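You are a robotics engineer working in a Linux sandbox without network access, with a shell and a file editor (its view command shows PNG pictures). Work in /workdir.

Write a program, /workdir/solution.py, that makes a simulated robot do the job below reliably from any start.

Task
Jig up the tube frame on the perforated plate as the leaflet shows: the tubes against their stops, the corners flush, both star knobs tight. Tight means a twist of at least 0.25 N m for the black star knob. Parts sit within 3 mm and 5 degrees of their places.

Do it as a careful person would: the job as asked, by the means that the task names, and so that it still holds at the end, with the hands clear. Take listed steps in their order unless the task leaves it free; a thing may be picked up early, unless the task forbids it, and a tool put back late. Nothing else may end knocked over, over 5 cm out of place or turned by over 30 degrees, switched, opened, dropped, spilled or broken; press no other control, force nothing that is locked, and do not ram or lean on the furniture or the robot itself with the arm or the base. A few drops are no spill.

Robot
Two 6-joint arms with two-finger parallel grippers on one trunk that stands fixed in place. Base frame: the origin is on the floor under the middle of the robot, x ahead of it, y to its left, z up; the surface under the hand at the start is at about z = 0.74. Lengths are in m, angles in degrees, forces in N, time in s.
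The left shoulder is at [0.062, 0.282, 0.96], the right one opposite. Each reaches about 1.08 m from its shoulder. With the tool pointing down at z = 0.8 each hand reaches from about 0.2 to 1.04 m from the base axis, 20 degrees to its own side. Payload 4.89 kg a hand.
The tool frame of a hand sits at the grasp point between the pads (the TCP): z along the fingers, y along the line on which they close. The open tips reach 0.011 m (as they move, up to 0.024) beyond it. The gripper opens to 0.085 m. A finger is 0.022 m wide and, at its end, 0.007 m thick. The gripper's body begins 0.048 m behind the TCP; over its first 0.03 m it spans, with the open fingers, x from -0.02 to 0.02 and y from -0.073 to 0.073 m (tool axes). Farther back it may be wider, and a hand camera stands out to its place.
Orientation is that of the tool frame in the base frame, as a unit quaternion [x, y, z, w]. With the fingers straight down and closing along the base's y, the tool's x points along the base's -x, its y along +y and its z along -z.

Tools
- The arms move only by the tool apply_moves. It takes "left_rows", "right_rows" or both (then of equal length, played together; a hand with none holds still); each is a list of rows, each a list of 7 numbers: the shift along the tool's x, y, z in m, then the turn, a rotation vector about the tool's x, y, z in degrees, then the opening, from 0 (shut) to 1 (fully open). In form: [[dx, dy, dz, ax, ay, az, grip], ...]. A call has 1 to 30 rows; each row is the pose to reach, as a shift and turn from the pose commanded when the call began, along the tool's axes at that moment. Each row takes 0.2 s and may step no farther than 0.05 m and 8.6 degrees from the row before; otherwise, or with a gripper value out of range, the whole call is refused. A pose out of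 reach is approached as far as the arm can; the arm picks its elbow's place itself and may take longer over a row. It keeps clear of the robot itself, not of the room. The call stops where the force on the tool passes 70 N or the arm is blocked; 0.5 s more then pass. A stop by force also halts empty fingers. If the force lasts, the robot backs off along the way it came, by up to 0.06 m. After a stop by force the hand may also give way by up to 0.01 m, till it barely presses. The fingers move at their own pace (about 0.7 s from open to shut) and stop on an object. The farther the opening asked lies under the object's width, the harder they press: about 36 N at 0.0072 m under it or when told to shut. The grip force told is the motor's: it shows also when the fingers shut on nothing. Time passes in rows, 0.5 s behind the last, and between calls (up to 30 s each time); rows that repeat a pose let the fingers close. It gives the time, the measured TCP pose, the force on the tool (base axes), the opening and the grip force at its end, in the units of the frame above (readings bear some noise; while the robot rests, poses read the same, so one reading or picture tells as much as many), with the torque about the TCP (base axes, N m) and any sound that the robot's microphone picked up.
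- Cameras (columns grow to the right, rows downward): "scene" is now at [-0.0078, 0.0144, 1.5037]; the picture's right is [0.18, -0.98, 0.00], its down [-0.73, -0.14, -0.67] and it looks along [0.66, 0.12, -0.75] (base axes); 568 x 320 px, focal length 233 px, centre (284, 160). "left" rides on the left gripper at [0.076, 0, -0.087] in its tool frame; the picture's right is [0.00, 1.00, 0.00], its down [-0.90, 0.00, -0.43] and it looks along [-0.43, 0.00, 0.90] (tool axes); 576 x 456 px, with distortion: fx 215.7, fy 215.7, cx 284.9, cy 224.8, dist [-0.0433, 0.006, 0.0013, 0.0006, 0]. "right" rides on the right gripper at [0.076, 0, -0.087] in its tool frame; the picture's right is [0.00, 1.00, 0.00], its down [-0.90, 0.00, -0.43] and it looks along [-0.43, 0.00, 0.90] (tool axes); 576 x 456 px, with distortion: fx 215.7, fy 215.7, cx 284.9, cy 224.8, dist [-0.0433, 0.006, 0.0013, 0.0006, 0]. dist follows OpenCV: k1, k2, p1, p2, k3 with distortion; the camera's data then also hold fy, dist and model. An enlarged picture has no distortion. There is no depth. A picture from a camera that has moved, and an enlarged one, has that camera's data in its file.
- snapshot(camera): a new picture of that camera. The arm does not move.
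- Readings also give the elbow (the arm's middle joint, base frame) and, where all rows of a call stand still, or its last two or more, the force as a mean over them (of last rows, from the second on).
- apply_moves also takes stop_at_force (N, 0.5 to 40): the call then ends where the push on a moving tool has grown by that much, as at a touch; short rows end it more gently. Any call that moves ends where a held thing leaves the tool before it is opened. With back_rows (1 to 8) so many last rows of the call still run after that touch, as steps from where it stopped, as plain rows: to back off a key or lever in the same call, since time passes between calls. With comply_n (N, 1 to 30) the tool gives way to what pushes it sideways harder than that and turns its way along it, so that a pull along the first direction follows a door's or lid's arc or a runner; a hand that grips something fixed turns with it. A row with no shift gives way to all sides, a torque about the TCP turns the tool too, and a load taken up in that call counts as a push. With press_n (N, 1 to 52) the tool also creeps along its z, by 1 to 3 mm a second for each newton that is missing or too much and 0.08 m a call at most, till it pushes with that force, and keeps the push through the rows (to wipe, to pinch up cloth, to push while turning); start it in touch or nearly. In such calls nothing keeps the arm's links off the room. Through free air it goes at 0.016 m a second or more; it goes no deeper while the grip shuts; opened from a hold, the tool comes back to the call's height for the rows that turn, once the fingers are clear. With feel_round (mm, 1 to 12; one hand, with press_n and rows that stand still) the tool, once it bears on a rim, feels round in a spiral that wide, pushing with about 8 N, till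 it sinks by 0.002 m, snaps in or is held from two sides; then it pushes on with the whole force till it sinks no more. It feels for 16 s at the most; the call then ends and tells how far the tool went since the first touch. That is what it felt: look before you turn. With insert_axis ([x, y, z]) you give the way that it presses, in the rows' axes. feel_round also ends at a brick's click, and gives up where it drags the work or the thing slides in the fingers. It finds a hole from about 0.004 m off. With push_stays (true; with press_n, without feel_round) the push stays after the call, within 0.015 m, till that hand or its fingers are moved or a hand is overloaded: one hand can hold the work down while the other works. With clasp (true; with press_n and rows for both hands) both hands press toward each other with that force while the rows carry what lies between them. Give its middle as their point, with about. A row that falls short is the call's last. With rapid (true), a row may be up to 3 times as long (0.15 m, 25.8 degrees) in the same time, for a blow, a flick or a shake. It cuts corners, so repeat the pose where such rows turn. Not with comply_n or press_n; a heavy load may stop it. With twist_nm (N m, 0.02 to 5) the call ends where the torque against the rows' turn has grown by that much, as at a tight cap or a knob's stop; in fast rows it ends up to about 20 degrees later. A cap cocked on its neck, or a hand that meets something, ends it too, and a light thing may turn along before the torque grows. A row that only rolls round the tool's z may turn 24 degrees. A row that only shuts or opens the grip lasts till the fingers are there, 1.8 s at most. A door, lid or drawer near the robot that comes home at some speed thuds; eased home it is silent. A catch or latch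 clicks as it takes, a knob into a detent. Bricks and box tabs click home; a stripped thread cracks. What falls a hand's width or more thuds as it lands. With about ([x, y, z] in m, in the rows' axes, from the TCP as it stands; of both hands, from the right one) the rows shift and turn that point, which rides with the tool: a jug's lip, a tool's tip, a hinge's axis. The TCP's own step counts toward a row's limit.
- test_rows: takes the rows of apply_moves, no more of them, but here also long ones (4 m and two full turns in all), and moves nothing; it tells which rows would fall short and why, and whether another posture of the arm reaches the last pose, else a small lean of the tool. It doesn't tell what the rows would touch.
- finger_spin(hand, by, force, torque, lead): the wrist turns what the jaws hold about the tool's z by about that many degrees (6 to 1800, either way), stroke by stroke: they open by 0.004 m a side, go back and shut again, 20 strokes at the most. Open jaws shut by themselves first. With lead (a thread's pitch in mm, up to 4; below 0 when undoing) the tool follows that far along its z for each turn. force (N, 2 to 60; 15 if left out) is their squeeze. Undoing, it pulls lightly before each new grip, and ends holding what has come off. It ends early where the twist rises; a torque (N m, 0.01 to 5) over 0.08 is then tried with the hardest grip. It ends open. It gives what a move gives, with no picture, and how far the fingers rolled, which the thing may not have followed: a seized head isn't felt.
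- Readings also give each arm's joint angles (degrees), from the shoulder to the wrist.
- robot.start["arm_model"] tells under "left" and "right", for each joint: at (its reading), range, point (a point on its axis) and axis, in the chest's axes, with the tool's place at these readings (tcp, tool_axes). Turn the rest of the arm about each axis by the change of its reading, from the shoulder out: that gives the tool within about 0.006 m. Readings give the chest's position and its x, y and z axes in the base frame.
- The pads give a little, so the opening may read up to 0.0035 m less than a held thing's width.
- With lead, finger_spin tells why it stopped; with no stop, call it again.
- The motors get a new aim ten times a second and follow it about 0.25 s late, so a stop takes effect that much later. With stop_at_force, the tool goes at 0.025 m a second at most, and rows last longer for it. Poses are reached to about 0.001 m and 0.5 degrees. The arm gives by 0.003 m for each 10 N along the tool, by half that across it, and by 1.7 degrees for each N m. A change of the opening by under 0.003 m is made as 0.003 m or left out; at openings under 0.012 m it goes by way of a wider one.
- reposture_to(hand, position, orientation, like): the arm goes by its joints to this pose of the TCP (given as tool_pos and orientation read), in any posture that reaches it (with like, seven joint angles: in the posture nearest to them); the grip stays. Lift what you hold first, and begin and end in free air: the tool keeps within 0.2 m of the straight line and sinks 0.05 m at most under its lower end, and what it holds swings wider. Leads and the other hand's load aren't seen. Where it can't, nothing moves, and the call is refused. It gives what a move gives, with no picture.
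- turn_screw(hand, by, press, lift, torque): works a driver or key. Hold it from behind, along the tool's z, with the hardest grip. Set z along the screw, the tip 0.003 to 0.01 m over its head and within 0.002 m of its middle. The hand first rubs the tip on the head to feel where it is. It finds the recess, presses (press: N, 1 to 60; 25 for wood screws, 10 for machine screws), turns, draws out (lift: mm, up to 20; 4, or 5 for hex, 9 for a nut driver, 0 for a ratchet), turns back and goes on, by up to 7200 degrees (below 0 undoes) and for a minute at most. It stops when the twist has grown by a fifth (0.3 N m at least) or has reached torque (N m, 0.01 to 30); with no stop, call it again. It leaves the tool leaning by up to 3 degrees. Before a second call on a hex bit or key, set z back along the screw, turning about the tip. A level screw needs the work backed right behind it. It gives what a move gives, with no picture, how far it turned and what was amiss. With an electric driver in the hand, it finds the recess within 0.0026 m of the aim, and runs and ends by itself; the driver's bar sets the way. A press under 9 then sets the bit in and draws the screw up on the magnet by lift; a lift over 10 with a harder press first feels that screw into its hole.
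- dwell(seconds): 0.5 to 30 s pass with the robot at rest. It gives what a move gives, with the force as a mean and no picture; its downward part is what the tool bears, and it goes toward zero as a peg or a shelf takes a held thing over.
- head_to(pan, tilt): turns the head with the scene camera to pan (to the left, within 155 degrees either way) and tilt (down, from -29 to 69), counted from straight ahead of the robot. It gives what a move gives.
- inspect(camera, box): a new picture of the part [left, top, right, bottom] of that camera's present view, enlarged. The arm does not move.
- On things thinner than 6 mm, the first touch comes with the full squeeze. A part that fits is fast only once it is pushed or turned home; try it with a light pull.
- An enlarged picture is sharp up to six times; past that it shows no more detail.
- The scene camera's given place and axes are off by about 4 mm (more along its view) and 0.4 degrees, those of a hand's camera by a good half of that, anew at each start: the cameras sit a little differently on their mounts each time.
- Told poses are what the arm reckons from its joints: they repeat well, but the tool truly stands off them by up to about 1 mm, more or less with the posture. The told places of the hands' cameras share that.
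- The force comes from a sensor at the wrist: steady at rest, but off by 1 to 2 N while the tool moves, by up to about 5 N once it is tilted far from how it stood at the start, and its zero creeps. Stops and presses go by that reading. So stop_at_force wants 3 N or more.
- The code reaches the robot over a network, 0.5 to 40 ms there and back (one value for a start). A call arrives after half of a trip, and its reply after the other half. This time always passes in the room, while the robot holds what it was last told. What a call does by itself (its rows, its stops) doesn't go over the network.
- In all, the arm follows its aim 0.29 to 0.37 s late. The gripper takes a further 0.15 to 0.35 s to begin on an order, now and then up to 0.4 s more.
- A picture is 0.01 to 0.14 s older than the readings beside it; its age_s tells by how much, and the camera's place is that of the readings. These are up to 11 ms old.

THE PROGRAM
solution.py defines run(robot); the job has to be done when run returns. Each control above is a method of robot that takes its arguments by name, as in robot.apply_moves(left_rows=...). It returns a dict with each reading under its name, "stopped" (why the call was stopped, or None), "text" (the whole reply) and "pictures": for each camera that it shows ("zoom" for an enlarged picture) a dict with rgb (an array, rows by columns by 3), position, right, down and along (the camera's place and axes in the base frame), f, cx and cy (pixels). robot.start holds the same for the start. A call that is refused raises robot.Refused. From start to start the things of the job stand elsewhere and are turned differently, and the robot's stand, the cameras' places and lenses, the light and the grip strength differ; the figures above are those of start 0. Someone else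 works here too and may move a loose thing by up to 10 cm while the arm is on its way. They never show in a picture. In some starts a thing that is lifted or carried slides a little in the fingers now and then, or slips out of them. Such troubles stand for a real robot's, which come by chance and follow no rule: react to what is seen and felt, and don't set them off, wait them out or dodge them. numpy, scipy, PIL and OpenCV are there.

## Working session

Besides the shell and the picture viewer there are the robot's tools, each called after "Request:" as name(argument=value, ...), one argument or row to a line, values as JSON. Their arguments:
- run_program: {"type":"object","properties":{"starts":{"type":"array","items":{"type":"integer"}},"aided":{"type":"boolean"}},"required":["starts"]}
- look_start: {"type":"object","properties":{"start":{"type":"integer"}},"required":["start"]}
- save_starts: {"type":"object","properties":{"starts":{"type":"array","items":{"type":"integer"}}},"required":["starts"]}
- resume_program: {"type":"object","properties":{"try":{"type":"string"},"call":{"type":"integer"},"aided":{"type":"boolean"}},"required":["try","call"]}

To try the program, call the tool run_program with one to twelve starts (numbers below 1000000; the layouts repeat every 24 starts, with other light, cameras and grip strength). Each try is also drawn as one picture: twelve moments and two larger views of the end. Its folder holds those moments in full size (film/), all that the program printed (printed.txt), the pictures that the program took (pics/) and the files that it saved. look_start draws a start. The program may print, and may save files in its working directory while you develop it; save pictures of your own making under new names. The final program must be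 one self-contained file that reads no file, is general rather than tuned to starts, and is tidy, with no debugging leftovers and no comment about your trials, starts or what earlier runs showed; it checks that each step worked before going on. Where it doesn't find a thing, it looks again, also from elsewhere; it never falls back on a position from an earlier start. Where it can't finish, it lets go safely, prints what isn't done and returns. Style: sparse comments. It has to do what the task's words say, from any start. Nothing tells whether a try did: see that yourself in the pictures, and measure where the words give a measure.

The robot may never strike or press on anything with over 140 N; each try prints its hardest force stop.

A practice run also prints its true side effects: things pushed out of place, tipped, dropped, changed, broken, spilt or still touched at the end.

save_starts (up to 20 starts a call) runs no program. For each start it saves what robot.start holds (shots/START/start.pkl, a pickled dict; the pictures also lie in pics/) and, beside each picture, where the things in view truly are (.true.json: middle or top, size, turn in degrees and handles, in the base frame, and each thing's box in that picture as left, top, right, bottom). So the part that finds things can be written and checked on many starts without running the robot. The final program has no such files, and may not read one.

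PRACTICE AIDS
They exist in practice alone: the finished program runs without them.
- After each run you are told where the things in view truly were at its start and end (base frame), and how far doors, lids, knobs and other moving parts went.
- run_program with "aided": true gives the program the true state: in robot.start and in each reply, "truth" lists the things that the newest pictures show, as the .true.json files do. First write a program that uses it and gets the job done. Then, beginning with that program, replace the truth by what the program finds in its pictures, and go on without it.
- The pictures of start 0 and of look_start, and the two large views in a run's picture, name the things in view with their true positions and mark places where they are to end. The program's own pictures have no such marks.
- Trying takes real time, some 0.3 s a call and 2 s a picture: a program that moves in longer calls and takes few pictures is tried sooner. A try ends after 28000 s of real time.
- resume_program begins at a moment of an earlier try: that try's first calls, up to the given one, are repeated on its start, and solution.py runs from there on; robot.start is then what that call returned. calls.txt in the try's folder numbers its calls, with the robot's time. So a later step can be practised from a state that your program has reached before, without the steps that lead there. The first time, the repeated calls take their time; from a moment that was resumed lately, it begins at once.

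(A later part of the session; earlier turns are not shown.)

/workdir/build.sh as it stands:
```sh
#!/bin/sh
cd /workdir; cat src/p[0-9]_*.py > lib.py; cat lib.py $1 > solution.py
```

```bash
cd /workdir && sed -n 261,500p src/p6_job.py; cat x_debug.py
```

```text
        return -4 * MM < self.arm.opening - self.grasp.width < 2.5 * MM

    def take(self, plan):
        """Pick the part up. Gives the plan as it stands after a close look, or None if it no longer works."""
        arm, part = self.arm, plan.part
        self.travel(plan.pick, hover(part), plan.grasp.opening)
        shift = self.look_at(part)
        plan = Planner(self.bench, [arm], part).transfer(part, plan.goal)
        if plan is None:
            return None
        pick, self.grasp = shifted(plan.pick, shift), plan.grasp
        self.travel(pick, opening=plan.grasp.opening)
        self.bench.misses.append(plan.pick)
        if self.feel(pick, 6) and arm.aim[2] > pick[2] + 2 * MM:
            raise Surprise(f"something is in the way of the {part.kind}")
        arm.fingers_to(0)
        if not self.holding():
            arm.fingers_to(max(plan.grasp.opening, arm.opening + 8 * MM))
            raise Surprise(f"the {part.kind} was missed")
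        pose = part.level if isinstance(part.shape, Block) else part.pose
        self.load = Part(part.kind, arm.tool.inverse() @ pose.shifted(shift))
        self.bench.misses.pop()
        self.bench.loose.remove(part)
        return plan

    def insert(self, aim, overshoot=4 * MM):
        """Lower the load to the aim, feeling round for the way in if it catches. Tells whether it got there."""
        arm = self.arm
        for last in (False, True):
            self.feel(raised(aim, -overshoot))
            if not self.holding():
                raise Surprise(f"the {self.load.kind} slipped out")
            if arm.aim[2] < aim[2] + 2 * MM or last:
                return arm.aim[2] < aim[2] + 2 * MM
            down = arm.tool.R.T @ -UP
            arm.play(np.zeros((3, 6)), press_n=10, feel_round=4, insert_axis=[float(v) for v in down])
            aim = at_height(arm.aim, aim[2])

    def lay_tube(self, aim, goal):
        """Lower a tube a little short of its stops, bring it against them and set it down."""
        outward = unit((goal.pose.p - self.bench.plate.p) * [1, 1, 0])
        slack, height = (2.7 * MM, 12 * MM) if goal.kind == "long tube" else (1.8 * MM, 6 * MM)
        if not self.insert(shifted(raised(aim, height), -slack * outward), overshoot=0):
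            return False
        self.arm.move(shifted(self.arm.aim, (slack + 2 * MM) * outward), step=MM, stop_at_force=5)
        return self.insert(at_height(self.arm.aim, aim[2]))

    def release(self):
        self.load = None
        self.arm.fingers_to(self.grasp.opening)

    def set_down(self, aim, rest):
        """Put the load on the table."""
        self.travel(aim)
        load = Part(rest.kind, fit_held(self.arm.look(box=WIDE), self.load))
        aim = aligned(aim, load.pose, rest)
        self.feel(raised(aim, -10 * MM), 5)
        self.release()
        self.bench.loose.append(rest)

    def fit_in(self, aim, goal):
        """Put the load in its place in the jig."""
        for _ in range(3):
            self.travel(aim)
            if not self.holding():
                raise Surprise(f"the {goal.kind} slipped out")
            view = self.arm.look(box=WIDE)
            self.load.pose = fit_held(view, self.load)
            target = self.as_seen(view, goal)
            aim = aligned(aim, self.load.pose, target)
            self.go(at_height(aim, self.arm.aim[2]), settle=2)
            if self.lay_tube(aim, target) if "tube" in goal.kind else self.insert(aim):
                self.release()
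                self.bench.placed.append(goal)
                return
        raise Surprise(f"the {goal.kind} won't go in")

    def drag(self, plan):
        arm, part, shift = self.arm, plan.part, plan.shifts[0]
        self.travel(plan.pick, hover(part), 0.04)
        before = part.middle
        pick = shifted(plan.pick, self.look_at(part) + part.middle - before)
        self.travel(pick, opening=0.0)
        self.bench.misses.append(plan.pick)
        self.feel(raised(pick, -4 * MM), 5)
        if abs(arm.aim[2] - pick[2]) > 3 * MM:
            raise Surprise(f"the {part.kind} was missed")
        count = int(np.linalg.norm(shift) / (5 * MM)) + 1
        shares = np.clip(np.arange(-2, count + 2) / count, 0, 1)
        arm.play(np.outer(shares, np.r_[arm.tool.R.T @ shift, 0, 0, 0]), press_n=10)
        part.pose = part.pose.shifted((arm.aim - pick)[:3] * [1, 1, 0])

    def draw(self, plan):
        arm, part = self.arm, plan.part
        self.travel(backed(plan.pick), opening=plan.opening)
        self.bench.misses.append(plan.pick)
        if self.feel(backed(plan.pick)):
            raise Surprise(f"something is in the way of the {part.kind}")
        arm.move(plan.pick, step=4 * MM, stop_at_force=8)
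        arm.fingers_to(0)
        start, caught = arm.aim, arm.opening > 6 * MM
        if caught:
            arm.move(*(shifted(start, shift) for shift in plan.shifts), step=5 * MM, stop_at_force=15)
        part.pose = plan.goal.pose.shifted((arm.aim - start)[:3] * [1, 1, 0] - plan.shifts[-1])
        arm.fingers_to(plan.opening)
        arm.move(backed(arm.aim), step=5 * MM, stop_at_force=15)
        if not caught:
            raise Surprise(f"the {part.kind} was missed")

    def check(self, goal, aim):
        """Look at a placed part from over the aim; if it is off its place, it counts as loose again."""
        self.travel(aim, above=hover(goal))
        view = self.arm.look(around(goal, 0.07))
        target = self.as_seen(view, goal)
        seen = confirmed(view, target, 5 * MM)
        turned = abs(wrap(seen.pose.yaw - target.pose.yaw, 180)) if seen and isinstance(goal.shape, Block) else 0
        if seen and apart(seen.middle, target.middle) < 2.3 * MM and turned < 3:
            return
        self.bench.placed.remove(goal)
        if seen is None:
            raise Surprise(f"the {goal.kind} is not in its place")
        self.bench.loose.append(replace(seen, pose=goal.pose @ target.pose.inverse() @ seen.pose))

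    def empty_hand(self):
        """Put down whatever the hand still holds."""
        if self.load is None:
            return
        arm = self.arm
        arm.play(np.zeros((4, 6)))
        if self.holding():
            part = Part(self.load.kind, arm.tool @ self.load.pose)
            planner = Planner(self.bench, [arm], part)
            for rest in planner.rests(part, part.tilt, 40):
                _, aim = planner.aim(arm, self.grasp, rest)
                if aim is not None:
                    return self.set_down(aim, rest)
            self.feel(at_height(arm.aim, TABLE), 5)
        self.release()

    def step_toward(self, goal):
        """Do one thing toward getting a part to its goal."""
        plan = next_action(self.bench, self.arms, goal)
        if plan is None:
            raise Surprise(f"no {goal.kind} is within reach")
        self.use(plan.arm)
        try:
            if isinstance(plan, Slide):
                return self.draw(plan) if plan.opening else self.drag(plan)
            taken = self.take(plan)
        except Surprise:
            self.bench.loose = [part for part in self.bench.loose if part is not plan.part]
            raise
        if taken and taken.goal is goal:
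            self.fit_in(taken.place, goal)
            self.check(goal, self.arm.aim)
        elif taken:
            self.set_down(taken.place, taken.goal)

    def tighten(self, knob):
        """Screw the knob down in strokes, till it bears a slow twist from a fresh grip."""
        width, _, lowest = np.array(GRIPS["knob"]) * MM
        opening, top = width + 12 * MM, knob.pose.p + UP * (lowest + tip_reach(width))
        arm = self.use_for(knob)
        start = aim_at(top, arm.easy_yaw(top) + 150)
        self.travel(aim_at(top, arm.easy_yaw(top)), 0.05, opening)
        start[:2] = self.as_seen(arm.look(box=WIDE), knob).pose.p[:2]
        turned, snug = 0.0, 0
        for _ in range(18):
            arm.roll(arm.aim[3] - start[3] if not snug else -60)
            aim = raised(start, -min(turned / 360 * THREAD_PITCH, THREAD))
            aim[3] = arm.aim[3]
            self.feel(aim)
            arm.fingers_to(0)
            if abs(arm.opening - width) > 4 * MM:
                arm.fingers_to(opening)
                self.bench.placed.remove(knob)
                raise Surprise("a knob is not on its stud")
            before = arm.aim[3]
            if snug:
                stopped = arm.roll(40, step=3, twist_nm=0.38)["stopped"]
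            else:
                stopped = arm.roll(300, sink=THREAD_PITCH * 300 / 360, step=18, twist_nm=0.15)["stopped"]
            turned += before - arm.aim[3]
            snug = snug + 1 if stopped or abs(arm.torque[2]) > 0.3 else 0
            arm.fingers_to(opening)
            if snug == 3:
                self.tight.append(knob)
                return
        raise Unfinished("a knob would not get tight")

    def done(self, goal):
        return goal in (self.tight if goal.kind == "knob" else self.bench.placed)

    def proceed(self, goal):
        bench = self.bench
        if self.doubtful and not any(map(perched, bench.loose)):
            part = self.doubtful.pop(0)
            if part in bench.placed and not bench.covered(part):
                self.check(part, aim_at(part.middle, self.use_for(part).easy_yaw(part.middle)))
        elif goal in bench.placed:
            self.tighten(goal)
        else:
            self.step_toward(goal)

    def work(self):
        self.find_bench()
        self.take_stock()
        self.goals = [Part(kind, self.bench.plate @ pose) for kind, _, pose in steps()]
        tries, surprises = Counter(), 0
        while goal := next((goal for goal in self.goals if not self.done(goal)), None):
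            tries[goal] += 1
            if tries[goal] > 30 or surprises > 4:
                raise Unfinished(f"a {goal.kind} could not be put in place")
            try:
                if surprises:
                    self.look_again(nudge=0.025 * (0, -1, 1, -2)[surprises - 1])
                self.proceed(goal)
                surprises = 0
            except Surprise as surprise:
                print(f"{surprise}; looking again")
                surprises += 1

    def stand_clear(self):
        self.empty_hand()
        self.park()


def run(robot):
    job = Job(robot)
    for stage in (job.work, job.stand_clear):
        try:
            stage()
        except (Unfinished, Surprise, robot.Refused) as trouble:
            print(f"Stopped: {trouble}")
    left = [f"{kind} at {name}" for (kind, name, _), goal in zip_longest(steps(), job.goals) if not (goal and job.done(goal))]
    print("Not done: " + ", ".join(left) if left else "The frame is jigged up and both knobs are tight.")


# ======== development logging only
import pickle as _pickle, time as _time
_run = run
TRUTH = {}
def run(robot):
    log = open("log.txt", "w"); views = []; events = []
    def P(*a):
        print(*a, file=log, flush=True)
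    np.set_printoptions(precision=4, suppress=True, linewidth=200)
    play, look = Arm.play, Arm.look
    class Tap:
        def __getattr__(self, n): return getattr(robot, n)
        def inspect(self, **k):
            r = robot.inspect(**k); TRUTH[len(views)] = r.get("truth") or []; return r
    def _play(self, rows, **o):
        r = play(self, rows, **o)
        P(f"  t{r['t']:.1f} {self.side[0]} n{len(rows)} {o or ''} aim {self.aim[:3]} {self.aim[3:].round(1)} w{self.opening*1e3:.1f} F{self.force.round(1)} T{self.torque.round(2)}", r["stopped"] or "", r.get("sound") or "")
        if "feel_round" in o or "twist_nm" in o: P("     ", [l for l in r["text"].splitlines() if not l.startswith(("left_", "right_", "chest", "head", "t:"))])
        return r
    def _look(self, *a, **k):
        v = look(self, *a, **k); v.n = len(views)
        views.append(dict(light=True, n=v.n, mount=self.mount and (self.mount.p, self.mount.R), tool=(v.tool.p, v.tool.R), opening=v.opening, told=(v.told.p, v.told.R), f=v.f, centre=v.centre, side=self.side, t=self.reply["t"], truth=TRUTH.get(v.n)))
        P(f"  look #{v.n}")
        return v
    Arm.play, Arm.look = _play, _look
    def show(x):
        if isinstance(x, Part): return f"<{x.kind} {x.middle} b{x.bearing:.1f} t{np.degrees(np.arccos(np.clip(x.pose.R[2,2],-1,1))):.0f} m{x.merit:.2f}>"
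        if isinstance(x, Pose): return f"<{x.p} {turn_of(x.R).round(1)}>"
        if isinstance(x, Transfer): return f"[{x.arm.side} {show(x.part)} pick{x.pick} place{x.place} open{x.grasp.opening:.3f} c{x.cost:.1f}]"
        if isinstance(x, Slide): return f"[{x.arm.side} {show(x.part)} pick{x.pick} shift{x.shifts} c{x.cost:.1f}]"
        if isinstance(x, View): return f"#{x.n}"
        if isinstance(x, list) and x: return f"{len(x)}x{show(x[0])}"
        return str(x) if isinstance(x, (str, float, int, bool, np.ndarray, np.bool_, type(None))) else type(x).__name__
    def note(kind, v, **k): views[v.n].setdefault("notes", []).append(dict(what=kind, **k))
    pk = lambda p: p and (p.kind, p.pose.p, p.pose.R, p.merit)
    def state(b): return dict(plate=(b.plate.p, b.plate.R), rack=pk(b.rack), leaflet=pk(b.leaflet), bare=b.bare, corners=b.corners, loose=[pk(p) for p in b.loose], placed=[pk(p) for p in b.placed], misses=list(b.misses))
    def dump(): _pickle.dump(views, open("views.pkl", "wb")); _pickle.dump(events, open("events.pkl", "wb"))
    def wrap_(name):
        f = getattr(Job, name)
        def g(self, *a, **k):
            P(name, *map(show, a))
            if name in ("search", "step_toward", "tighten"): dump()
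            if name in ("study", "search", "step_toward", "peek"):
                events.append(dict(what=name, bench=state(self.bench), n=len(views), args=[pk(p) for p in a[0]] if name == "study" else pk(a[0]) if name == "step_toward" else None, arm=self.arm.side)); e = events[-1]
            try: r = f(self, *a, **k)
            except Exception as x:
                P(" !", name, repr(x)); raise
            if r is not None: P(" ->", name, show(r))
            if name == "study":
                e["result"] = pk(r); c = (r or a[0][0]).middle; rel = lambda c: ((np.array(c) - [*self.bench.plate.p[:2], TABLE]) * 1e3).round().astype(int)
                T = [t for i in range(e["n"], len(views)) for t in TRUTH.get(i, []) if np.linalg.norm(t["centre"] - c) < .03]
                t = min(T, key=lambda t: np.linalg.norm(t["centre"] - c), default=None)
                line = f"STUDY {a[0][0].kind} g{a[0][0].merit:.2f} at {rel(c)} -> " + (f"{r.kind} t{np.degrees(np.arccos(np.clip(r.pose.R[2,2],-1,1))):.0f} m{r.merit:.2f}" if r else "None") + (f" | true t{t['tilt']} err {((c - t['centre']) * 1e3).round().astype(int)}" if t else "")
                P(line); print(line)
            if name == "search":
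                P("   missing", {k: self.bench.missing(k) for k in COUNTS if self.bench.missing(k)}, "plate", show(self.bench.plate)); [P("   ", show(p)) for p in self.bench.loose]
            if name == "as_seen": note("target", a[0], part=r.kind, pose=(r.pose.p, r.pose.R), goal=(a[1].pose.p, a[1].pose.R), plate=(self.bench.plate.p, self.bench.plate.R))
            return r
        setattr(Job, name, g)
    for n in "look_again search study step_toward take look_at as_seen insert set_down fit_in drag draw peek check empty_hand tighten".split(): wrap_(n)
    G = globals(); fh, cf = G["fit_held"], G["confirmed"]
    def _fh(view, load):
        r = fh(view, load); d = r.p - load.pose.p
        P("   held", load.kind, "d", (d * 1e3).round(2), "turn", turn_of(r.R @ load.pose.R.T).round(1))
        note("held", view, part=load.kind, before=(load.pose.p, load.pose.R), pose=(r.p, r.R)); return r
    def _cf(view, part, span):
        r = cf(view, part, span)
        if view.camera.p[2] < 1.08:
            P("   confirmed", show(r), "d", None if r is None else ((r.middle - part.middle) * 1e3).round(2))
            note("confirm", view, part=part.kind, before=(part.pose.p, part.pose.R), pose=r and (r.pose.p, r.pose.R))
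        return r
    G["fit_held"], G["confirmed"] = _fh, _cf
    try: _run(Tap())
    finally:
        import resource; dump(); P("rss", resource.getrusage(0).ru_maxrss // 1024, "cpu", round(_time.process_time()))
```

```bash
cd /workdir && sh build.sh x_debug.py && python -c "import solution" && rm -rf src_024 && cp -r src src_024
```

```text
(no output)
```

Request:
run_program(
  starts=[48,49,50,51,52,53],
)

```text
start 48: the program ran to its end; ended at 801 s after 449 calls; force stops 0; side effects: none; picture: runs/024_start48/film.png
truly, at the start (base frame, m): silver stop middle [0.57, 0.38, 0.766], turned -90.0 degrees; silver stop middle [0.529, 0.18, 0.76], turned -149.0 degrees; silver stop middle [0.62, 0.38, 0.766], turned -90.0 degrees; silver stop middle [0.62, 0.33, 0.766], turned -90.0 degrees; silver stop middle [0.67, 0.38, 0.766], turned -90.0 degrees; silver stop middle [0.67, 0.33, 0.766], turned -90.0 degrees; brass locating pin middle [0.514, 0.358, 0.764], turned 111.0 degrees; long square tube middle [0.673, -0.115, 0.752], turned -11.0 degrees; short square tube middle [0.628, -0.279, 0.752], turned -1.0 degrees; orange clamp bar middle [0.592, 0.493, 0.746], turned 140.0 degrees; thrust ring middle [0.534, 0.612, 0.744], turned -15.0 degrees; long square tube middle [0.66, -0.196, 0.752], turned 0.0 degrees; short square tube middle [0.781, -0.283, 0.752], turned 10.0 degrees; orange clamp bar middle [0.719, 0.529, 0.746], turned -8.0 degrees; thrust ring middle [0.779, 0.406, 0.744], turned 159.0 degrees; drilled cross plate middle [0.75, -0.427, 0.745], turned 121.0 degrees
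truly, at the end (base frame, m): silver stop middle [0.795, 0.0, 0.784], turned -124.0 degrees; silver stop middle [0.595, 0.2, 0.784], turned -155.0 degrees; silver stop middle [0.795, 0.2, 0.784], turned -104.0 degrees; silver stop middle [0.595, 0.0, 0.784], turned -150.0 degrees; silver stop middle [0.695, -0.05, 0.784], turned -145.0 degrees; silver stop middle [0.695, 0.25, 0.784], turned -158.0 degrees; brass locating pin middle [0.745, 0.1, 0.788], turned -17.0 degrees; brass locating pin middle [0.645, 0.1, 0.788], turned 88.0 degrees; long square tube middle [0.77, 0.099, 0.794], turned -90.0 degrees; short square tube middle [0.696, 0.225, 0.794], turned 0.0 degrees; orange clamp bar middle [0.696, 0.2, 0.813], turned 90.0 degrees; thrust ring middle [0.695, 0.0, 0.823], turned -67.0 degrees; long square tube middle [0.62, 0.099, 0.794], turned -90.0 degrees; short square tube middle [0.696, -0.026, 0.794], turned 0.0 degrees; orange clamp bar middle [0.696, -0.001, 0.813], turned -90.0 degrees; thrust ring middle [0.695, 0.199, 0.823], turned 144.0 degrees
The frame is jigged up and both knobs are tight.

start 49: the program ran to its end; ended at 974 s after 527 calls; force stops 0; side effects: none; picture: runs/024_start49/film.png
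truly, at the start (base frame, m): silver stop middle [0.67, 0.23, 0.766], turned -90.0 degrees; silver stop middle [0.67, 0.18, 0.766], turned -90.0 degrees; silver stop middle [0.72, 0.23, 0.766], turned -90.0 degrees; silver stop middle [0.72, 0.18, 0.766], turned -90.0 degrees; silver stop middle [0.77, 0.23, 0.766], turned -90.0 degrees; silver stop middle [0.8, 0.137, 0.76], turned 101.0 degrees; brass locating pin middle [1.008, 0.143, 0.764], turned -10.0 degrees; long square tube middle [0.763, -0.272, 0.752], turned 4.0 degrees; short square tube middle [0.702, -0.403, 0.752], turned -5.0 degrees; orange clamp bar middle [0.806, 0.296, 0.746], turned 92.0 degrees; thrust ring middle [0.623, 0.147, 0.744], turned -52.0 degrees; long square tube middle [0.767, -0.334, 0.752], turned 1.0 degrees; short square tube middle [0.94, -0.491, 0.752], turned -174.0 degrees; orange clamp bar middle [0.781, 0.438, 0.746], turned 134.0 degrees; thrust ring middle [0.974, 0.399, 0.744], turned -82.0 degrees; drilled cross plate middle [0.726, -0.6, 0.745], turned 135.0 degrees
truly, at the end (base frame, m): silver stop middle [0.795, -0.2, 0.784], turned -90.0 degrees; silver stop middle [0.695, 0.05, 0.784], turned -98.0 degrees; silver stop middle [0.895, 0.05, 0.784], turned -99.0 degrees; silver stop middle [0.695, -0.15, 0.784], turned -101.0 degrees; silver stop middle [0.795, 0.1, 0.784], turned -125.0 degrees; silver stop middle [0.895, -0.15, 0.784], turned 50.0 degrees; brass locating pin middle [0.745, -0.05, 0.788], turned -25.0 degrees; brass locating pin middle [0.845, -0.05, 0.788], turned 104.0 degrees; long square tube middle [0.87, -0.05, 0.794], turned 90.0 degrees; short square tube middle [0.795, 0.075, 0.794], turned -1.0 degrees; orange clamp bar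 middle [0.796, 0.05, 0.813], turned 90.0 degrees; thrust ring middle [0.795, 0.05, 0.823], turned -51.0 degrees; long square tube middle [0.72, -0.049, 0.794], turned 90.0 degrees; short square tube middle [0.796, -0.175, 0.794], turned -180.0 degrees; orange clamp bar middle [0.795, -0.15, 0.813], turned 90.0 degrees; thrust ring middle [0.795, -0.15, 0.823], turned -120.0 degrees
the bar won't go in; looking again
The frame is jigged up and both knobs are tight.

start 50: the program ran to its end; ended at 939 s after 517 calls; force stops 0; side effects: none; picture: runs/024_start50/film.png
truly, at the start (base frame, m): silver stop middle [0.57, 0.28, 0.766], turned -90.0 degrees; silver stop middle [0.529, 0.202, 0.76], turned 138.0 degrees; silver stop middle [0.62, 0.28, 0.766], turned -90.0 degrees; silver stop middle [0.62, 0.23, 0.766], turned -90.0 degrees; silver stop middle [0.67, 0.28, 0.766], turned -90.0 degrees; silver stop middle [0.67, 0.23, 0.766], turned -90.0 degrees; brass locating pin middle [0.851, -0.035, 0.764], turned -113.0 degrees; brass locating pin middle [0.754, 0.517, 0.764], turned 73.0 degrees; long square tube middle [0.688, -0.203, 0.752], turned 8.0 degrees; short square tube middle [0.616, -0.36, 0.752], turned -138.0 degrees; orange clamp bar middle [0.595, 0.337, 0.746], turned 99.0 degrees; thrust ring middle [0.573, 0.487, 0.744], turned -124.0 degrees; long square tube middle [0.707, -0.277, 0.752], turned 1.0 degrees; short square tube middle [0.896, -0.351, 0.752], turned -26.0 degrees; orange clamp bar middle [0.621, 0.409, 0.746], turned -89.0 degrees; thrust ring middle [0.746, 0.405, 0.744], turned -148.0 degrees
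truly, at the end (base frame, m): silver stop middle [0.795, -0.1, 0.784], turned -103.0 degrees; silver stop middle [0.595, 0.1, 0.784], turned 139.0 degrees; silver stop middle [0.795, 0.1, 0.784], turned -98.0 degrees; silver stop middle [0.595, -0.1, 0.784], turned -102.0 degrees; silver stop middle [0.695, -0.15, 0.784], turned -135.0 degrees; silver stop middle [0.695, 0.15, 0.784], turned -135.0 degrees; brass locating pin middle [0.645, 0.0, 0.788], turned -105.0 degrees; brass locating pin middle [0.745, 0.0, 0.788], turned -153.0 degrees; long square tube middle [0.62, 0.0, 0.794], turned 90.0 degrees; short square tube middle [0.696, 0.125, 0.794], turned 180.0 degrees; orange clamp bar middle [0.696, -0.1, 0.813], turned 90.0 degrees; thrust ring middle [0.695, -0.101, 0.823], turned -170.0 degrees; long square tube middle [0.77, 0.001, 0.794], turned 90.0 degrees; short square tube middle [0.696, -0.125, 0.794], turned 1.0 degrees; orange clamp bar middle [0.695, 0.1, 0.813], turned -90.0 degrees; thrust ring middle [0.695, 0.1, 0.823], turned -170.0 degrees
the pin is no longer there; looking again
STUDY pin g0.45 at [ 36 512  24] -> None
STUDY pin g0.25 at [ -3 496  11] -> pin t90 m0.89
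The frame is jigged up and both knobs are tight.

start 51: the program ran to its end; ended at 1059 s after 571 calls; force stops 0; side effects: none; picture: runs/024_start51/film.png
truly, at the start (base frame, m): silver stop middle [0.741, 0.328, 0.76], turned -97.0 degrees; silver stop middle [0.62, 0.18, 0.766], turned -90.0 degrees; silver stop middle [0.67, 0.23, 0.766], turned -90.0 degrees; silver stop middle [0.67, 0.18, 0.766], turned -90.0 degrees; silver stop middle [0.812, 0.252, 0.76], turned -128.0 degrees; silver stop middle [0.72, 0.18, 0.766], turned -90.0 degrees; brass locating pin middle [0.578, 0.105, 0.764], turned -47.0 degrees; brass locating pin middle [0.605, -0.098, 0.764], turned 16.0 degrees; long square tube middle [0.711, -0.256, 0.752], turned 10.0 degrees; short square tube middle [0.692, -0.457, 0.752], turned -23.0 degrees; orange clamp bar middle [0.841, 0.513, 0.746], turned -99.0 degrees; thrust ring middle [0.897, 0.215, 0.744], turned -72.0 degrees; long square tube middle [0.695, -0.365, 0.752], turned 12.0 degrees; short square tube middle [0.876, -0.449, 0.752], turned 3.0 degrees; orange clamp bar middle [0.713, 0.416, 0.746], turned 105.0 degrees; thrust ring middle [0.629, 0.299, 0.744], turned 142.0 degrees
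truly, at the end (base frame, m): silver stop middle [0.845, -0.15, 0.784], turned -126.0 degrees; silver stop middle [0.645, -0.15, 0.784], turned -113.0 degrees; silver stop middle [0.745, -0.2, 0.784], turned -79.0 degrees; silver stop middle [0.645, 0.05, 0.784], turned -99.0 degrees; silver stop middle [0.845, 0.05, 0.784], turned -145.0 degrees; silver stop middle [0.745, 0.1, 0.784], turned -127.0 degrees; brass locating pin middle [0.795, -0.05, 0.788], turned -49.0 degrees; brass locating pin middle [0.695, -0.05, 0.788], turned -14.0 degrees; long square tube middle [0.67, -0.049, 0.794], turned 90.0 degrees; short square tube middle [0.746, 0.075, 0.794], turned 0.0 degrees; orange clamp bar middle [0.745, -0.15, 0.813], turned -90.0 degrees; thrust ring middle [0.745, 0.05, 0.823], turned -79.0 degrees; long square tube middle [0.82, -0.049, 0.794], turned 90.0 degrees; short square tube middle [0.745, -0.176, 0.794], turned 0.0 degrees; orange clamp bar middle [0.745, 0.049, 0.813], turned 90.0 degrees; thrust ring middle [0.746, -0.15, 0.823], turned 112.0 degrees
the short tube was missed; looking again
STUDY short tube g0.75 at [ -78 -328   12] -> short tube t0 m1.63
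stopped in row 6 (left hand): the held thing left the tool; the commanded pose is now the measured one; looking again
STUDY knob g0.69 at [212 194  13] -> knob t0 m1.13
The frame is jigged up and both knobs are tight.

start 52: the program ran to its end; ended at 889 s after 522 calls; force stops 0; side effects: none; picture: runs/024_start52/film.png
truly, at the start (base frame, m): silver stop middle [0.417, 0.303, 0.76], turned 64.0 degrees; silver stop middle [0.397, 0.211, 0.752], turned 92.0 degrees; silver stop middle [0.52, 0.28, 0.766], turned -90.0 degrees; silver stop middle [0.52, 0.23, 0.766], turned -90.0 degrees; silver stop middle [0.57, 0.28, 0.766], turned -90.0 degrees; silver stop middle [0.57, 0.23, 0.766], turned -90.0 degrees; brass locating pin middle [0.521, 0.51, 0.764], turned 19.0 degrees; brass locating pin middle [0.788, 0.271, 0.764], turned -163.0 degrees; long square tube middle [0.554, -0.203, 0.752], turned -11.0 degrees; short square tube middle [0.481, -0.369, 0.752], turned 134.0 degrees; orange clamp bar middle [0.531, 0.36, 0.746], turned -90.0 degrees; thrust ring middle [0.589, 0.527, 0.744], turned 41.0 degrees; long square tube middle [0.576, -0.279, 0.752], turned 2.0 degrees; short square tube middle [0.849, -0.351, 0.752], turned 141.0 degrees; orange clamp bar middle [0.494, 0.421, 0.746], turned -92.0 degrees; thrust ring middle [0.776, 0.378, 0.744], turned 162.0 degrees
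truly, at the end (base frame, m): silver stop middle [0.695, 0.1, 0.784], turned 65.0 degrees; silver stop middle [0.695, -0.1, 0.784], turned -85.0 degrees; silver stop middle [0.595, -0.15, 0.784], turned -126.0 degrees; silver stop middle [0.495, 0.1, 0.784], turned -98.0 degrees; silver stop middle [0.595, 0.15, 0.784], turned -125.0 degrees; silver stop middle [0.495, -0.1, 0.784], turned -113.0 degrees; brass locating pin middle [0.645, 0.0, 0.788], turned -25.0 degrees; brass locating pin middle [0.545, 0.0, 0.788], turned 167.0 degrees; long square tube middle [0.52, 0.0, 0.794], turned 90.0 degrees; short square tube middle [0.596, 0.125, 0.794], turned -180.0 degrees; orange clamp bar middle [0.595, -0.1, 0.813], turned -90.0 degrees; thrust ring middle [0.595, -0.1, 0.823], turned -19.0 degrees; long square tube middle [0.67, 0.001, 0.794], turned 90.0 degrees; short square tube middle [0.595, -0.125, 0.794], turned 180.0 degrees; orange clamp bar middle [0.596, 0.1, 0.813], turned -90.0 degrees; thrust ring middle [0.595, 0.101, 0.823], turned 131.0 degrees
stopped in row 4 (left hand): the held thing left the tool; the commanded pose is now the measured one; looking again
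STUDY stop g0.81 at [-179  306   20] -> stop t0 m1.34
The frame is jigged up and both knobs are tight.

start 53: the program ran to its end; ended at 871 s after 468 calls; force stops 0; side effects: none; picture: runs/024_start53/film.png
truly, at the start (base frame, m): silver stop middle [0.623, 0.468, 0.76], turned -70.0 degrees; silver stop middle [0.67, 0.33, 0.766], turned -90.0 degrees; silver stop middle [0.72, 0.38, 0.766], turned -90.0 degrees; silver stop middle [0.72, 0.33, 0.766], turned -90.0 degrees; silver stop middle [0.893, 0.392, 0.76], turned 4.0 degrees; silver stop middle [0.77, 0.33, 0.766], turned -90.0 degrees; brass locating pin middle [0.653, 0.597, 0.764], turned -133.0 degrees; brass locating pin middle [1.02, 0.389, 0.764], turned 163.0 degrees; long square tube middle [0.752, -0.102, 0.752], turned -1.0 degrees; short square tube middle [0.688, -0.284, 0.752], turned 135.0 degrees; orange clamp bar middle [0.924, 0.576, 0.746], turned -14.0 degrees; thrust ring middle [0.835, 0.587, 0.744], turned 107.0 degrees; long square tube middle [0.881, -0.162, 0.752], turned 0.0 degrees; short square tube middle [0.883, -0.244, 0.752], turned -34.0 degrees; orange clamp bar middle [0.736, 0.51, 0.746], turned -87.0 degrees; thrust ring middle [0.735, 0.603, 0.744], turned -46.0 degrees
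truly, at the end (base frame, m): silver stop middle [0.895, 0.0, 0.784], turned -101.0 degrees; silver stop middle [0.695, 0.2, 0.784], turned -99.0 degrees; silver stop middle [0.795, -0.05, 0.784], turned -146.0 degrees; silver stop middle [0.695, 0.0, 0.784], turned -145.0 degrees; silver stop middle [0.895, 0.2, 0.784], turned -11.0 degrees; silver stop middle [0.795, 0.25, 0.784], turned -124.0 degrees; brass locating pin middle [0.745, 0.1, 0.788], turned -178.0 degrees; brass locating pin middle [0.845, 0.1, 0.788], turned 149.0 degrees; long square tube middle [0.72, 0.099, 0.794], turned -90.0 degrees; short square tube middle [0.796, 0.225, 0.794], turned 179.0 degrees; orange clamp bar middle [0.795, -0.001, 0.813], turned -90.0 degrees; thrust ring middle [0.795, 0.199, 0.823], turned 77.0 degrees; long square tube middle [0.871, 0.099, 0.794], turned -90.0 degrees; short square tube middle [0.796, -0.026, 0.794], turned 0.0 degrees; orange clamp bar middle [0.795, 0.2, 0.813], turned -90.0 degrees; thrust ring middle [0.795, 0.0, 0.823], turned -91.0 degrees
The frame is jigged up and both knobs are tight.
```

View /workdir/runs/024_start49/film.png

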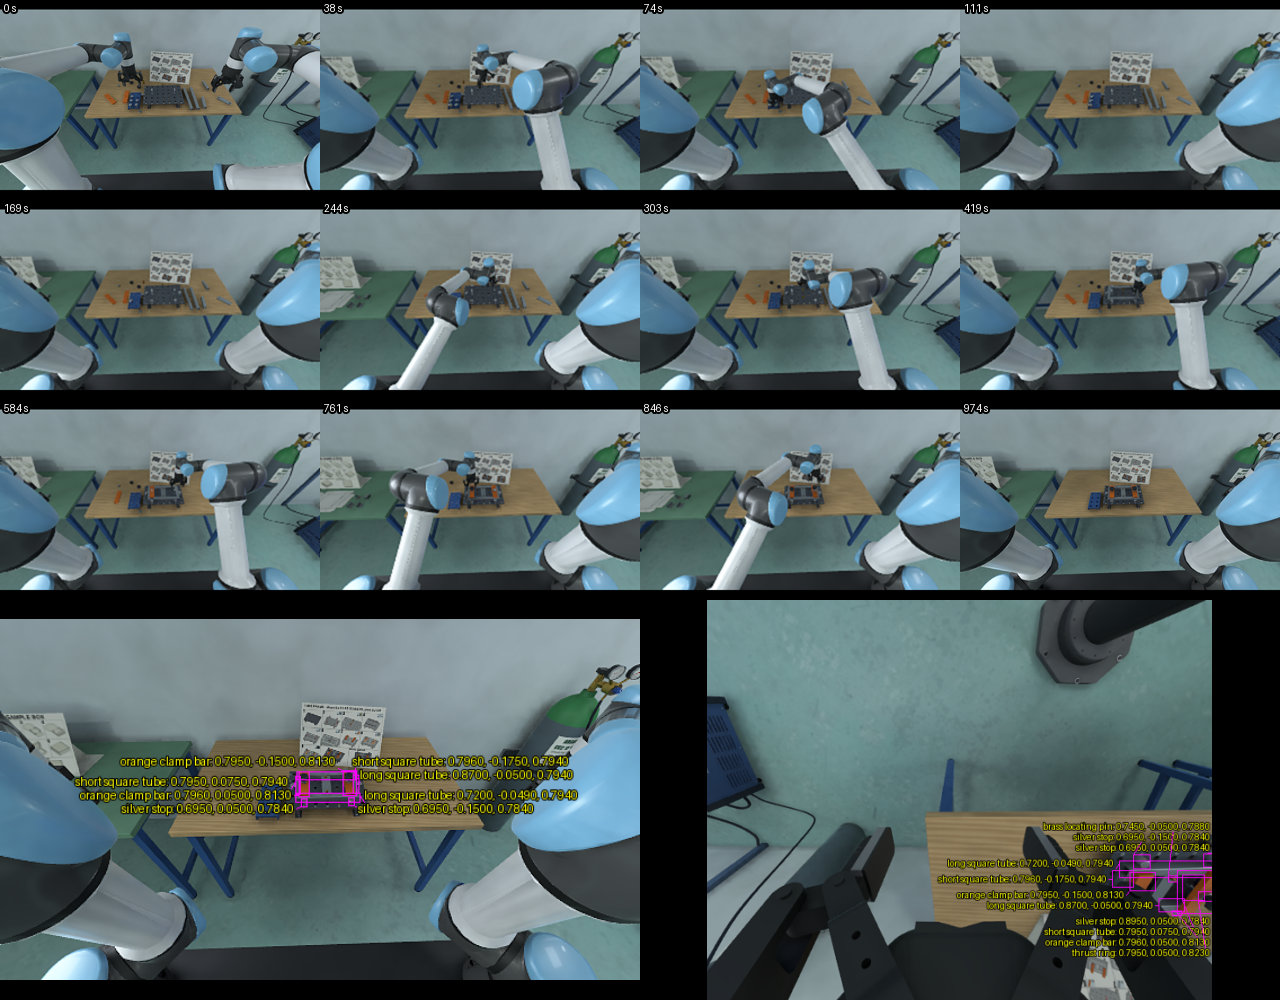

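```bash
cd /workdir && cat lg.py && ls runs/024_start49 && grep -n "rss" runs/024_*/log.txt; grep -n " ! " runs/024_*/log.txt; grep -c feel_round runs/024_*/log.txt
```

```text
import sys,re
# lg.py run start_pattern nth nlines
run,pat,nth,n=sys.argv[1],sys.argv[2],int(sys.argv[3]),int(sys.argv[4]); back=int(sys.argv[5]) if len(sys.argv)>5 else 0
L=open(f'runs/{run}/log.txt').read().splitlines()
idx=[i for i,l in enumerate(L) if re.search(pat,l)]
i=idx[nth]
for l in L[max(i-back,0):i+n]:
    if l.startswith(('as_seen','look_at','  look')): 
        if l.startswith('  look'): print(l,end=';')
        continue
    l=re.sub(r'stopped in row (\d+) \(\w+ hand\): (.{0,28}).*',r'STOP\1 \2',l).replace("{'stop_at_force': ","{f").replace('aim ','')
    print(re.sub(r'\s+',' ',l)[:230])
calls.txt
events.pkl
film
film.png
log.txt
pics
printed.txt
solution.py
views.pkl
runs/024_start48/log.txt:811:rss 350 cpu 32
runs/024_start49/log.txt:942:rss 350 cpu 54
runs/024_start50/log.txt:921:rss 404 cpu 66
runs/024_start51/log.txt:1016:rss 401 cpu 79
runs/024_start52/log.txt:940:rss 400 cpu 42
runs/024_start53/log.txt:853:rss 350 cpu 33
runs/024_start49/log.txt:580: ! fit_in Surprise("the bar won't go in")
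runs/024_start49/log.txt:581: ! step_toward Surprise("the bar won't go in")
runs/024_start50/log.txt:284: ! look_at Surprise('the pin is no longer there')
runs/024_start50/log.txt:285: ! take Surprise('the pin is no longer there')
runs/024_start50/log.txt:286: ! step_toward Surprise('the pin is no longer there')
runs/024_start51/log.txt:400: ! take Surprise('the short tube was missed')
runs/024_start51/log.txt:401: ! step_toward Surprise('the short tube was missed')
runs/024_start51/log.txt:865: ! fit_in Surprise('stopped in row 6 (left hand): the held thing left the tool; the commanded pose is now the measured one')
runs/024_start51/log.txt:866: ! step_toward Surprise('stopped in row 6 (left hand): the held thing left the tool; the commanded pose is now the measured one')
runs/024_start52/log.txt:194: ! fit_in Surprise('stopped in row 4 (left hand): the held thing left the tool; the commanded pose is now the measured one')
runs/024_start52/log.txt:195: ! step_toward Surprise('stopped in row 4 (left hand): the held thing left the tool; the commanded pose is now the measured one')
runs/024_start48/log.txt:1
runs/024_start49/log.txt:5
runs/024_start50/log.txt:0
runs/024_start51/log.txt:1
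runs/024_start52/log.txt:0
runs/024_start53/log.txt:1
```

```bash
cd /workdir && python lg.py 024_start49 "! fit_in" 0 12 75
```

```text
 t465.6 l n1 [0.8144 0.2972 0.7648] [2.1 0.2] w40.0 F[0.4 0.3 0.9] T[ 0. -0.02 0.03] 
 -> take [left <bar [0.8061 0.2967 0.746 ] b2.3 t0 m0.67> pick[0.814 0.297 0.7647 2.2689 0. ] place[0.8023 0.0508 0.8317 0.2212 0. ] open0.050 c1.6]
fit_in [0.8023 0.0508 0.8317 0.2212 0. ] <bar [0.7943 0.0508 0.813 ] b0.2 t0 m0.00>
 t467.3 l n5 [0.814 0.2977 0.8895] [2.1 0.2] w40.0 F[ 0.2 -0.3 -1.7] T[ 0.06 0.04 -0.01] 
 t469.7 l n9 [0.8031 0.0502 0.8889] [0.7 0.1] w40.0 F[ 0.2 0.2 -1.4] T[-0.01 0.05 0. ] 
 t470.9 l n3 [0.8028 0.0515 0.8813] [ 0.1 -0.2] w40.0 F[ 0.2 0.3 -1.1] T[-0.03 0.05 0.01] 
  look #56; held bar d [0.16 0.74 0. ] turn [ 0. 0. -0.1]
 -> as_seen <bar [0.7947 0.0506 0.813 ] b0.3 t0 m0.00>
 t472.3 l n3 [0.8026 0.0499 0.8811] [-0.3 0.3] w40.0 F[-0.4 0.3 -1.2] T[-0.03 -0.03 0. ] 
insert [ 0.8032 0.0501 0.8318 -0.0433 0.2293]
 t476.2 l n16 {f8} [0.8039 0.0498 0.8318] [0.1 0.3] w40.0 F[-1.4 0.7 2.4] T[-0.03 -0.24 0.03] STOP16 the force on the tool change
 -> insert True
 t477.5 l n1 [0.8038 0.0498 0.8318] [0.1 0.3] w50.5 F[0.4 0.7 0.8] T[-0.08 0.1 0. ] 
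check <bar [0.7943 0.0508 0.813 ] b0.2 t0 m0.00> [0.8038 0.0498 0.8318 0.1146 0.3438]
 t478.5 l n2 [0.8046 0.0499 0.8517] [0.1 0.3] w50.5 F[0.3 0. 0.4] T[ 0.01 0.09 -0.01] 
 t480.1 l n5 [0.8032 0.0501 0.9141] [0.1 0.3] w50.5 F[0. 0.5 0. ] T[-0.06 0.03 0. ] 
  look #57; -> as_seen <bar [0.795 0.0505 0.813 ] b0.3 t0 m0.00>
 confirmed <bar [0.796 0.0503 0.813 ] b0.3 t0 m0.76> d [ 1.02 -0.24 0. ]
step_toward <bar [ 0.7951 -0.1492 0.813 ] b0.2 t0 m0.00>
take [left <bar [0.7805 0.4389 0.746 ] b43.9 t0 m0.73> pick[ 0.7717 0.4305 0.7665 43.8823 12. ] place[ 0.7829 -0.1492 0.8335 0.2212 12. ] open0.050 c1.9]
 t483.1 l n10 [0.7721 0.4304 0.877 ] [43.7 11.7] w50.5 F[-0.1 0.4 1.6] T[-0.1 0.05 -0.01] 
 t484.5 l n4 [0.7715 0.4304 0.8487] [44.2 12.1] w50.5 F[0.3 0.9 1.9] T[-0.18 0.12 0.01] 
  look #58; confirmed <bar [0.7805 0.4381 0.746 ] b43.8 t0 m0.94> d [ 0.02 -0.83 0. ]
 -> look_at [0. 0. 0.]
 t486.4 l n5 [0.7722 0.4296 0.7861] [43.8 12. ] w50.5 F[0.2 0.9 1.8] T[-0.18 0.1 0.01] 
 t488.4 l n7 {f6} [0.7715 0.4297 0.7669] [43.8 12. ] w50.5 F[0.5 0.8 1.8] T[-0.16 0.14 0.02] 
 t490.4 l n1 [0.7714 0.4295 0.7669] [43.7 12.2] w40.0 F[-0.4 0.1 1.7] T[-0.03 0.02 0.02] 
 -> take [left <bar [0.7805 0.4381 0.746 ] b43.8 t0 m0.73> pick[ 0.7718 0.4296 0.7665 43.8427 12. ] place[ 0.7829 -0.1492 0.8335 0.2212 12. ] open0.050 c1.9]
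fit_in [ 0.7829 -0.1492 0.8335 0.2212 12. ] <bar [ 0.7951 -0.1492 0.813 ] b0.2 t0 m0.00>
 t492.2 l n5 [0.7716 0.4294 0.8913] [43.7 12.1] w40.0 F[ 0.2 0.7 -0.8] T[-0.14 0.11 -0.02] 
 t496.4 l n18 [ 0.7844 -0.149 0.8905] [ 0.5 11.9] w40.0 F[ 0.6 0.5 -1. ] T[-0.09 0.19 0. ] 
 t497.6 l n3 [ 0.7827 -0.149 0.8832] [-0. 11.9] w40.0 F[ 0.9 0.1 -0.7] T[-0.03 0.2 0. ] 
  look #59; held bar d [ 3.61 0.55 -3.53] turn [-0. 0.4 -0.2]
 -> as_seen <bar [ 0.7948 -0.1493 0.813 ] b0.2 t0 m0.00>
 t499.0 l n3 [ 0.7867 -0.15 0.8826] [-0.1 12.6] w40.0 F[ 0.6 0.1 -0.5] T[-0.03 0.19 0.02] 
insert [ 0.7864 -0.1497 0.8311 -0.1159 12.5818]
 t500.9 l n16 {f8} [ 0.7859 -0.1499 0.8706] [-0.1 12.6] w40.0 F[0.5 0.4 1.6] T[-0.06 0.2 0.01] STOP7 the force on the tool change
 t508.6 l n3 {'press_n': 10, 'feel_round': 4, 'insert_axis': [0.2186451710308846, -0.004195408447408915, 0.9757954128467883]} [ 0.783 -0.1501 0.8337] [-0. 12.5] w40.0 F[0.3 0.5 0.3] T[-0.07 0.13 0.02] STOP3 it sank and bears again
 ["left joints allow a turn about the tool's z of: [200.0, -140.0]", 'the left tool went since the first touch: [-0.0031, -0.0003, -0.037]', 'STOP3 it sank and bears again, or 
 t509.6 l n3 {f8} [ 0.7832 -0.1503 0.8337] [ 0. 12.6] w40.0 F[-0.3 0.6 1.3] T[-0.1 -0.09 0.02] STOP3 the force on the tool change
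 -> insert False
 t510.9 l n3 [ 0.783 -0.1501 0.8805] [-0. 12.5] w40.0 F[ 0.7 0.5 -1.5] T[-0.1 0.16 -0.03] 
 t512.1 l n3 [ 0.7862 -0.1499 0.8797] [ 0. 12.5] w40.0 F[ 1. 0.3 -0.8] T[-0.07 0.23 -0.02] 
  look #60; held bar d [ 0.19 -0.31 -0.04] turn [-0. 0. -0.1]
 -> as_seen <bar [ 0.7947 -0.1494 0.813 ] b0.2 t0 m0.00>
 t513.5 l n3 [ 0.7872 -0.1491 0.8795] [-0.5 12.9] w40.0 F[ 0.6 0.3 -1.1] T[-0.07 0.15 -0.01] 
insert [ 0.7865 -0.1495 0.8311 -0.2087 12.5819]
 t515.3 l n16 {f8} [ 0.7863 -0.1494 0.8705] [-0.1 12.6] w40.0 F[0.9 0.3 1.6] T[-0.04 0.19 0.01] STOP7 the force on the tool change
 t522.9 l n3 {'press_n': 10, 'feel_round': 4, 'insert_axis': [0.21864676569161487, 0.007950791479695086, 0.9757716827042289]} [ 0.7836 -0.1498 0.8336] [ 0.1 12.6] w40.0 F[-1.4 1. 4.1] T[ 0.01 0.57 -0.02] STOP3 it sank and bears ag
 ["left joints allow a turn about the tool's z of: [200.0, -140.0]", 'the left tool went since the first touch: [-0.0028, -0.0004, -0.037]', 'STOP3 it sank and bears again, or 
 t524.1 l n3 {f8} [ 0.7834 -0.1499 0.8336] [-0. 12.6] w40.0 F[0.1 0.1 0.9] T[-0.02 0.04 0.01] STOP3 the force on the tool change
 -> insert False
 t525.3 l n3 [ 0.7834 -0.1496 0.8801] [ 0.1 12.5] w40.0 F[ 0.5 0.4 -1.3] T[-0.07 0.14 -0.02] 
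 t526.6 l n3 [ 0.7868 -0.1498 0.8799] [ 0.1 12.5] w40.0 F[ 0.7 -0.2 -0.6] T[0. 0.19 0.01] 
  look #61; held bar d [ 0.16 0.15 -0.03] turn [0. 0. 0.1]
 -> as_seen <bar [ 0.7947 -0.1495 0.813 ] b0.2 t0 m0.00>
 t527.9 l n3 [ 0.7869 -0.1497 0.8803] [-0.3 12.5] w40.0 F[ 0.6 0.2 -0.7] T[-0.03 0.18 -0.01] 
insert [ 0.7866 -0.1497 0.8311 -0.1653 12.582 ]
 t529.7 l n16 {f8} [ 0.787 -0.1496 0.8707] [-0.3 13. ] w40.0 F[0.8 0.3 2.5] T[-0.06 0.24 0.01] STOP6 the force on the tool change
 t536.7 l n3 {'press_n': 10, 'feel_round': 4, 'insert_axis': [0.22446128851115188, -0.0006774485568747039, 0.9744827710243861]} [ 0.7836 -0.15 0.8334] [-0.3 12.7] w40.0 F[-1.5 0.8 2.9] T[ 0.01 0.38 -0.05] STOP3 it sank and bears a
 ["left joints allow a turn about the tool's z of: [200.0, -140.0]", 'the left tool went since the first touch: [-0.0029, -0.0003, -0.037]', 'STOP3 it sank and bears again, or 
 t537.9 l n3 {f8} [ 0.7836 -0.1501 0.8334] [-0.3 12.7] w40.0 F[-0.8 0.5 2.7] T[ 0.02 0.18 -0.02] STOP3 the force on the tool change
 -> insert False
 ! fit_in Surprise("the bar won't go in")
 ! step_toward Surprise("the bar won't go in")
look_again
empty_hand
 t539.3 l n4 [ 0.7835 -0.1501 0.8334] [-0.3 12.7] w40.0 F[0. 0.7 0.8] T[-0.11 0.03 0. ] 
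set_down [ 0.7925 0.3708 0.7665 0. 12. ] <bar [0.8047 0.3708 0.746 ] b0.0 t0 m0.00>
 t540.6 l n3 [ 0.7835 -0.1498 0.8887] [-0.3 12.7] w40.0 F[ 0.4 0.2 -1.5] T[-0.05 0.12 -0.01] 
 t544.4 l n16 [0.793 0.3706 0.8877] [-0. 12.2] w40.0 F[ 0.5 0.4 -1.3] T[-0.07 0.12 -0.01] 
 t546.5 l n7 [0.7931 0.371 0.7767] [ 0. 11.7] w40.0 F[ 0.1 0.4 -0.5] T[-0.07 0.11 0.01] 
  look #62; held bar d [-4.11 0.35 4.49] turn [0.1 0.6 0.4]
 t548.3 l n7 {f5} [0.7909 0.3704 0.7668] [-0. 13.1] w40.0 F[ 0.7 0.1 -1.1] T[-0.02 0.19 0.01] STOP6 the force on the tool change
```

```bash
cd /workdir && python lg.py 024_start51 "! take" 0 3 22; grep -n "feel_round" -A1 runs/024_start{48,51,53}/log.txt | cut -c1-420
```

```text
 t332.2 r n6 {f8} [ 0.6692 -0.0807 0.8124] [90.2 0. ] w24.8 F[ 0.8 -0.6 -2.4] T[-0.06 -0.08 -0.07] STOP6 the force on the tool change
 -> insert True
 t333.5 r n1 [ 0.6692 -0.0807 0.8125] [90.2 0. ] w35.6 F[-0.5 -0.3 0.1] T[ 0.05 -0.07 0. ] 
check <long tube [ 0.669 -0.0499 0.7945] b90.3 t0 m0.00> [ 0.6692 -0.0807 0.8125 90.1621 0. ]
 t334.6 r n2 [ 0.6691 -0.0809 0.8415] [90.2 -0. ] w35.6 F[-0.9 -0.4 -0.8] T[ 0.06 -0.12 -0.03] 
 t336.5 r n6 [ 0.6693 -0.0807 0.9504] [90.2 0. ] w35.6 F[-0.2 -0.4 -0.7] T[ 0.08 -0.04 -0.02] 
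  look #46; -> as_seen <long tube [ 0.6688 -0.0498 0.7945] b90.2 t0 m0.00>
 confirmed <long tube [ 0.6687 -0.0493 0.7945] b90.3 t0 m0.90> d [-0.04 0.44 0. ]
step_toward <short tube [0.7435 0.0754 0.7945] b0.3 t0 m0.00>
take [right <short tube [ 0.6915 -0.4571 0.7525] b-23.2 t0 m0.77> pick[ 0.6621 -0.4445 0.7706 -23.2184 0. ] place[0.7115 0.0753 0.8126 0.2689 0. ] open0.035 c1.3]
 t340.6 r n16 [ 0.662 -0.4446 0.8414] [-23.1 0. ] w35.6 F[-0.7 0.1 0.2] T[-0.02 -0.1 -0.01] 
 t341.9 r n3 [ 0.6621 -0.4448 0.8335] [-23.4 0. ] w35.6 F[-0.5 -0.6 0.3] T[ 0.09 -0.07 0. ] 
  look #47; confirmed <short tube [ 0.6911 -0.4562 0.7525] b-23.0 t0 m0.76> d [-0.33 0.89 0. ]
 -> look_at [0. 0. 0.]
 t343.5 r n4 [ 0.6611 -0.4428 0.7999] [-22.8 0.1] w35.6 F[ 0. -0.5 0.1] T[0.08 0. 0. ] 
 t346.2 r n10 {f6} [ 0.6625 -0.4443 0.7711] [-22.8 0.1] w35.6 F[-0.4 -0.2 0. ] T[ 0.03 -0.05 0. ] 
 t347.7 r n1 [ 0.6626 -0.4443 0.7711] [-22.8 -0.4] w0.0 F[-0.3 -0.3 0.3] T[ 0.04 -0.03 -0.01] 
 t349.2 r n1 [ 0.6626 -0.4443 0.7711] [-22.8 -0.4] w34.8 F[-0.6 -0.1 0.2] T[ 0.01 -0.08 -0.01] 
 ! take Surprise('the short tube was missed')
 ! step_toward Surprise('the short tube was missed')
look_again
runs/024_start48/log.txt:78:  t89.3 r n3 {'press_n': 10, 'feel_round': 4, 'insert_axis': [0.0037801587666682003, 0.001308054938307409, 0.9999919996639859]} aim [0.5946 0.1995 0.8114] [38.7  1.7] w24.8 F[-0.1  1.2  0.3] T[-0.05 -0.03 -0.01] stopped in row 3 (right hand): it sank and bears again, or is held from two sides; the commanded pose is now the measured one 
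runs/024_start48/log.txt-79-      ["right joints allow a turn about the tool's z of: [170.0, -170.0]", 'the right tool went since the first touch: [-0.0006, -0.0009, 0.0001]', 'stopped in row 3 (right hand): it sank and bears again, or is held from two sides; the commanded pose is now the measured one']
--
runs/024_start51/log.txt:525:  t476.5 r n3 {'press_n': 10, 'feel_round': 4, 'insert_axis': [-0.006007843796061304, 0.001975948625335742, 0.9999800005199866]} aim [ 0.7138 -0.1733  0.8117] [ 3.2 -2.3] w24.8 F[-1.7 -1.2  0.2] T[ 0.18 -0.07 -0.05] stopped in row 3 (right hand): it sank and bears again, or is held from two sides; the commanded pose is now the measured one 
runs/024_start51/log.txt-526-      ["right joints allow a turn about the tool's z of: [160.0, -180.0]", 'the right tool went since the first touch: [0.0007, 0.0021, -0.0051]', 'stopped in row 3 (right hand): it sank and bears again, or is held from two sides; the commanded pose is now the measured one']
--
runs/024_start53/log.txt:333:  t294.4 l n3 {'press_n': 10, 'feel_round': 4, 'insert_axis': [0.3560254545272767, 0.00201356708307715, 0.9344740880710648]} aim [0.8702 0.1577 0.8152] [-89.7  26.3] w24.9 F[-0.6 -0.3  0. ] T[ 0.52  0.   -0.14] stopped in row 3 (left hand): it sank and bears again, or is held from two sides; the commanded pose is now the measured one 
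runs/024_start53/log.txt-334-      ["left joints allow a turn about the tool's z of: [80.0, -260.0]", 'the left tool went since the first touch: [-0.0021, -0.0004, -0.0171]', 'stopped in row 3 (left hand): it sank and bears again, or is held from two sides; the commanded pose is now the measured one']
```

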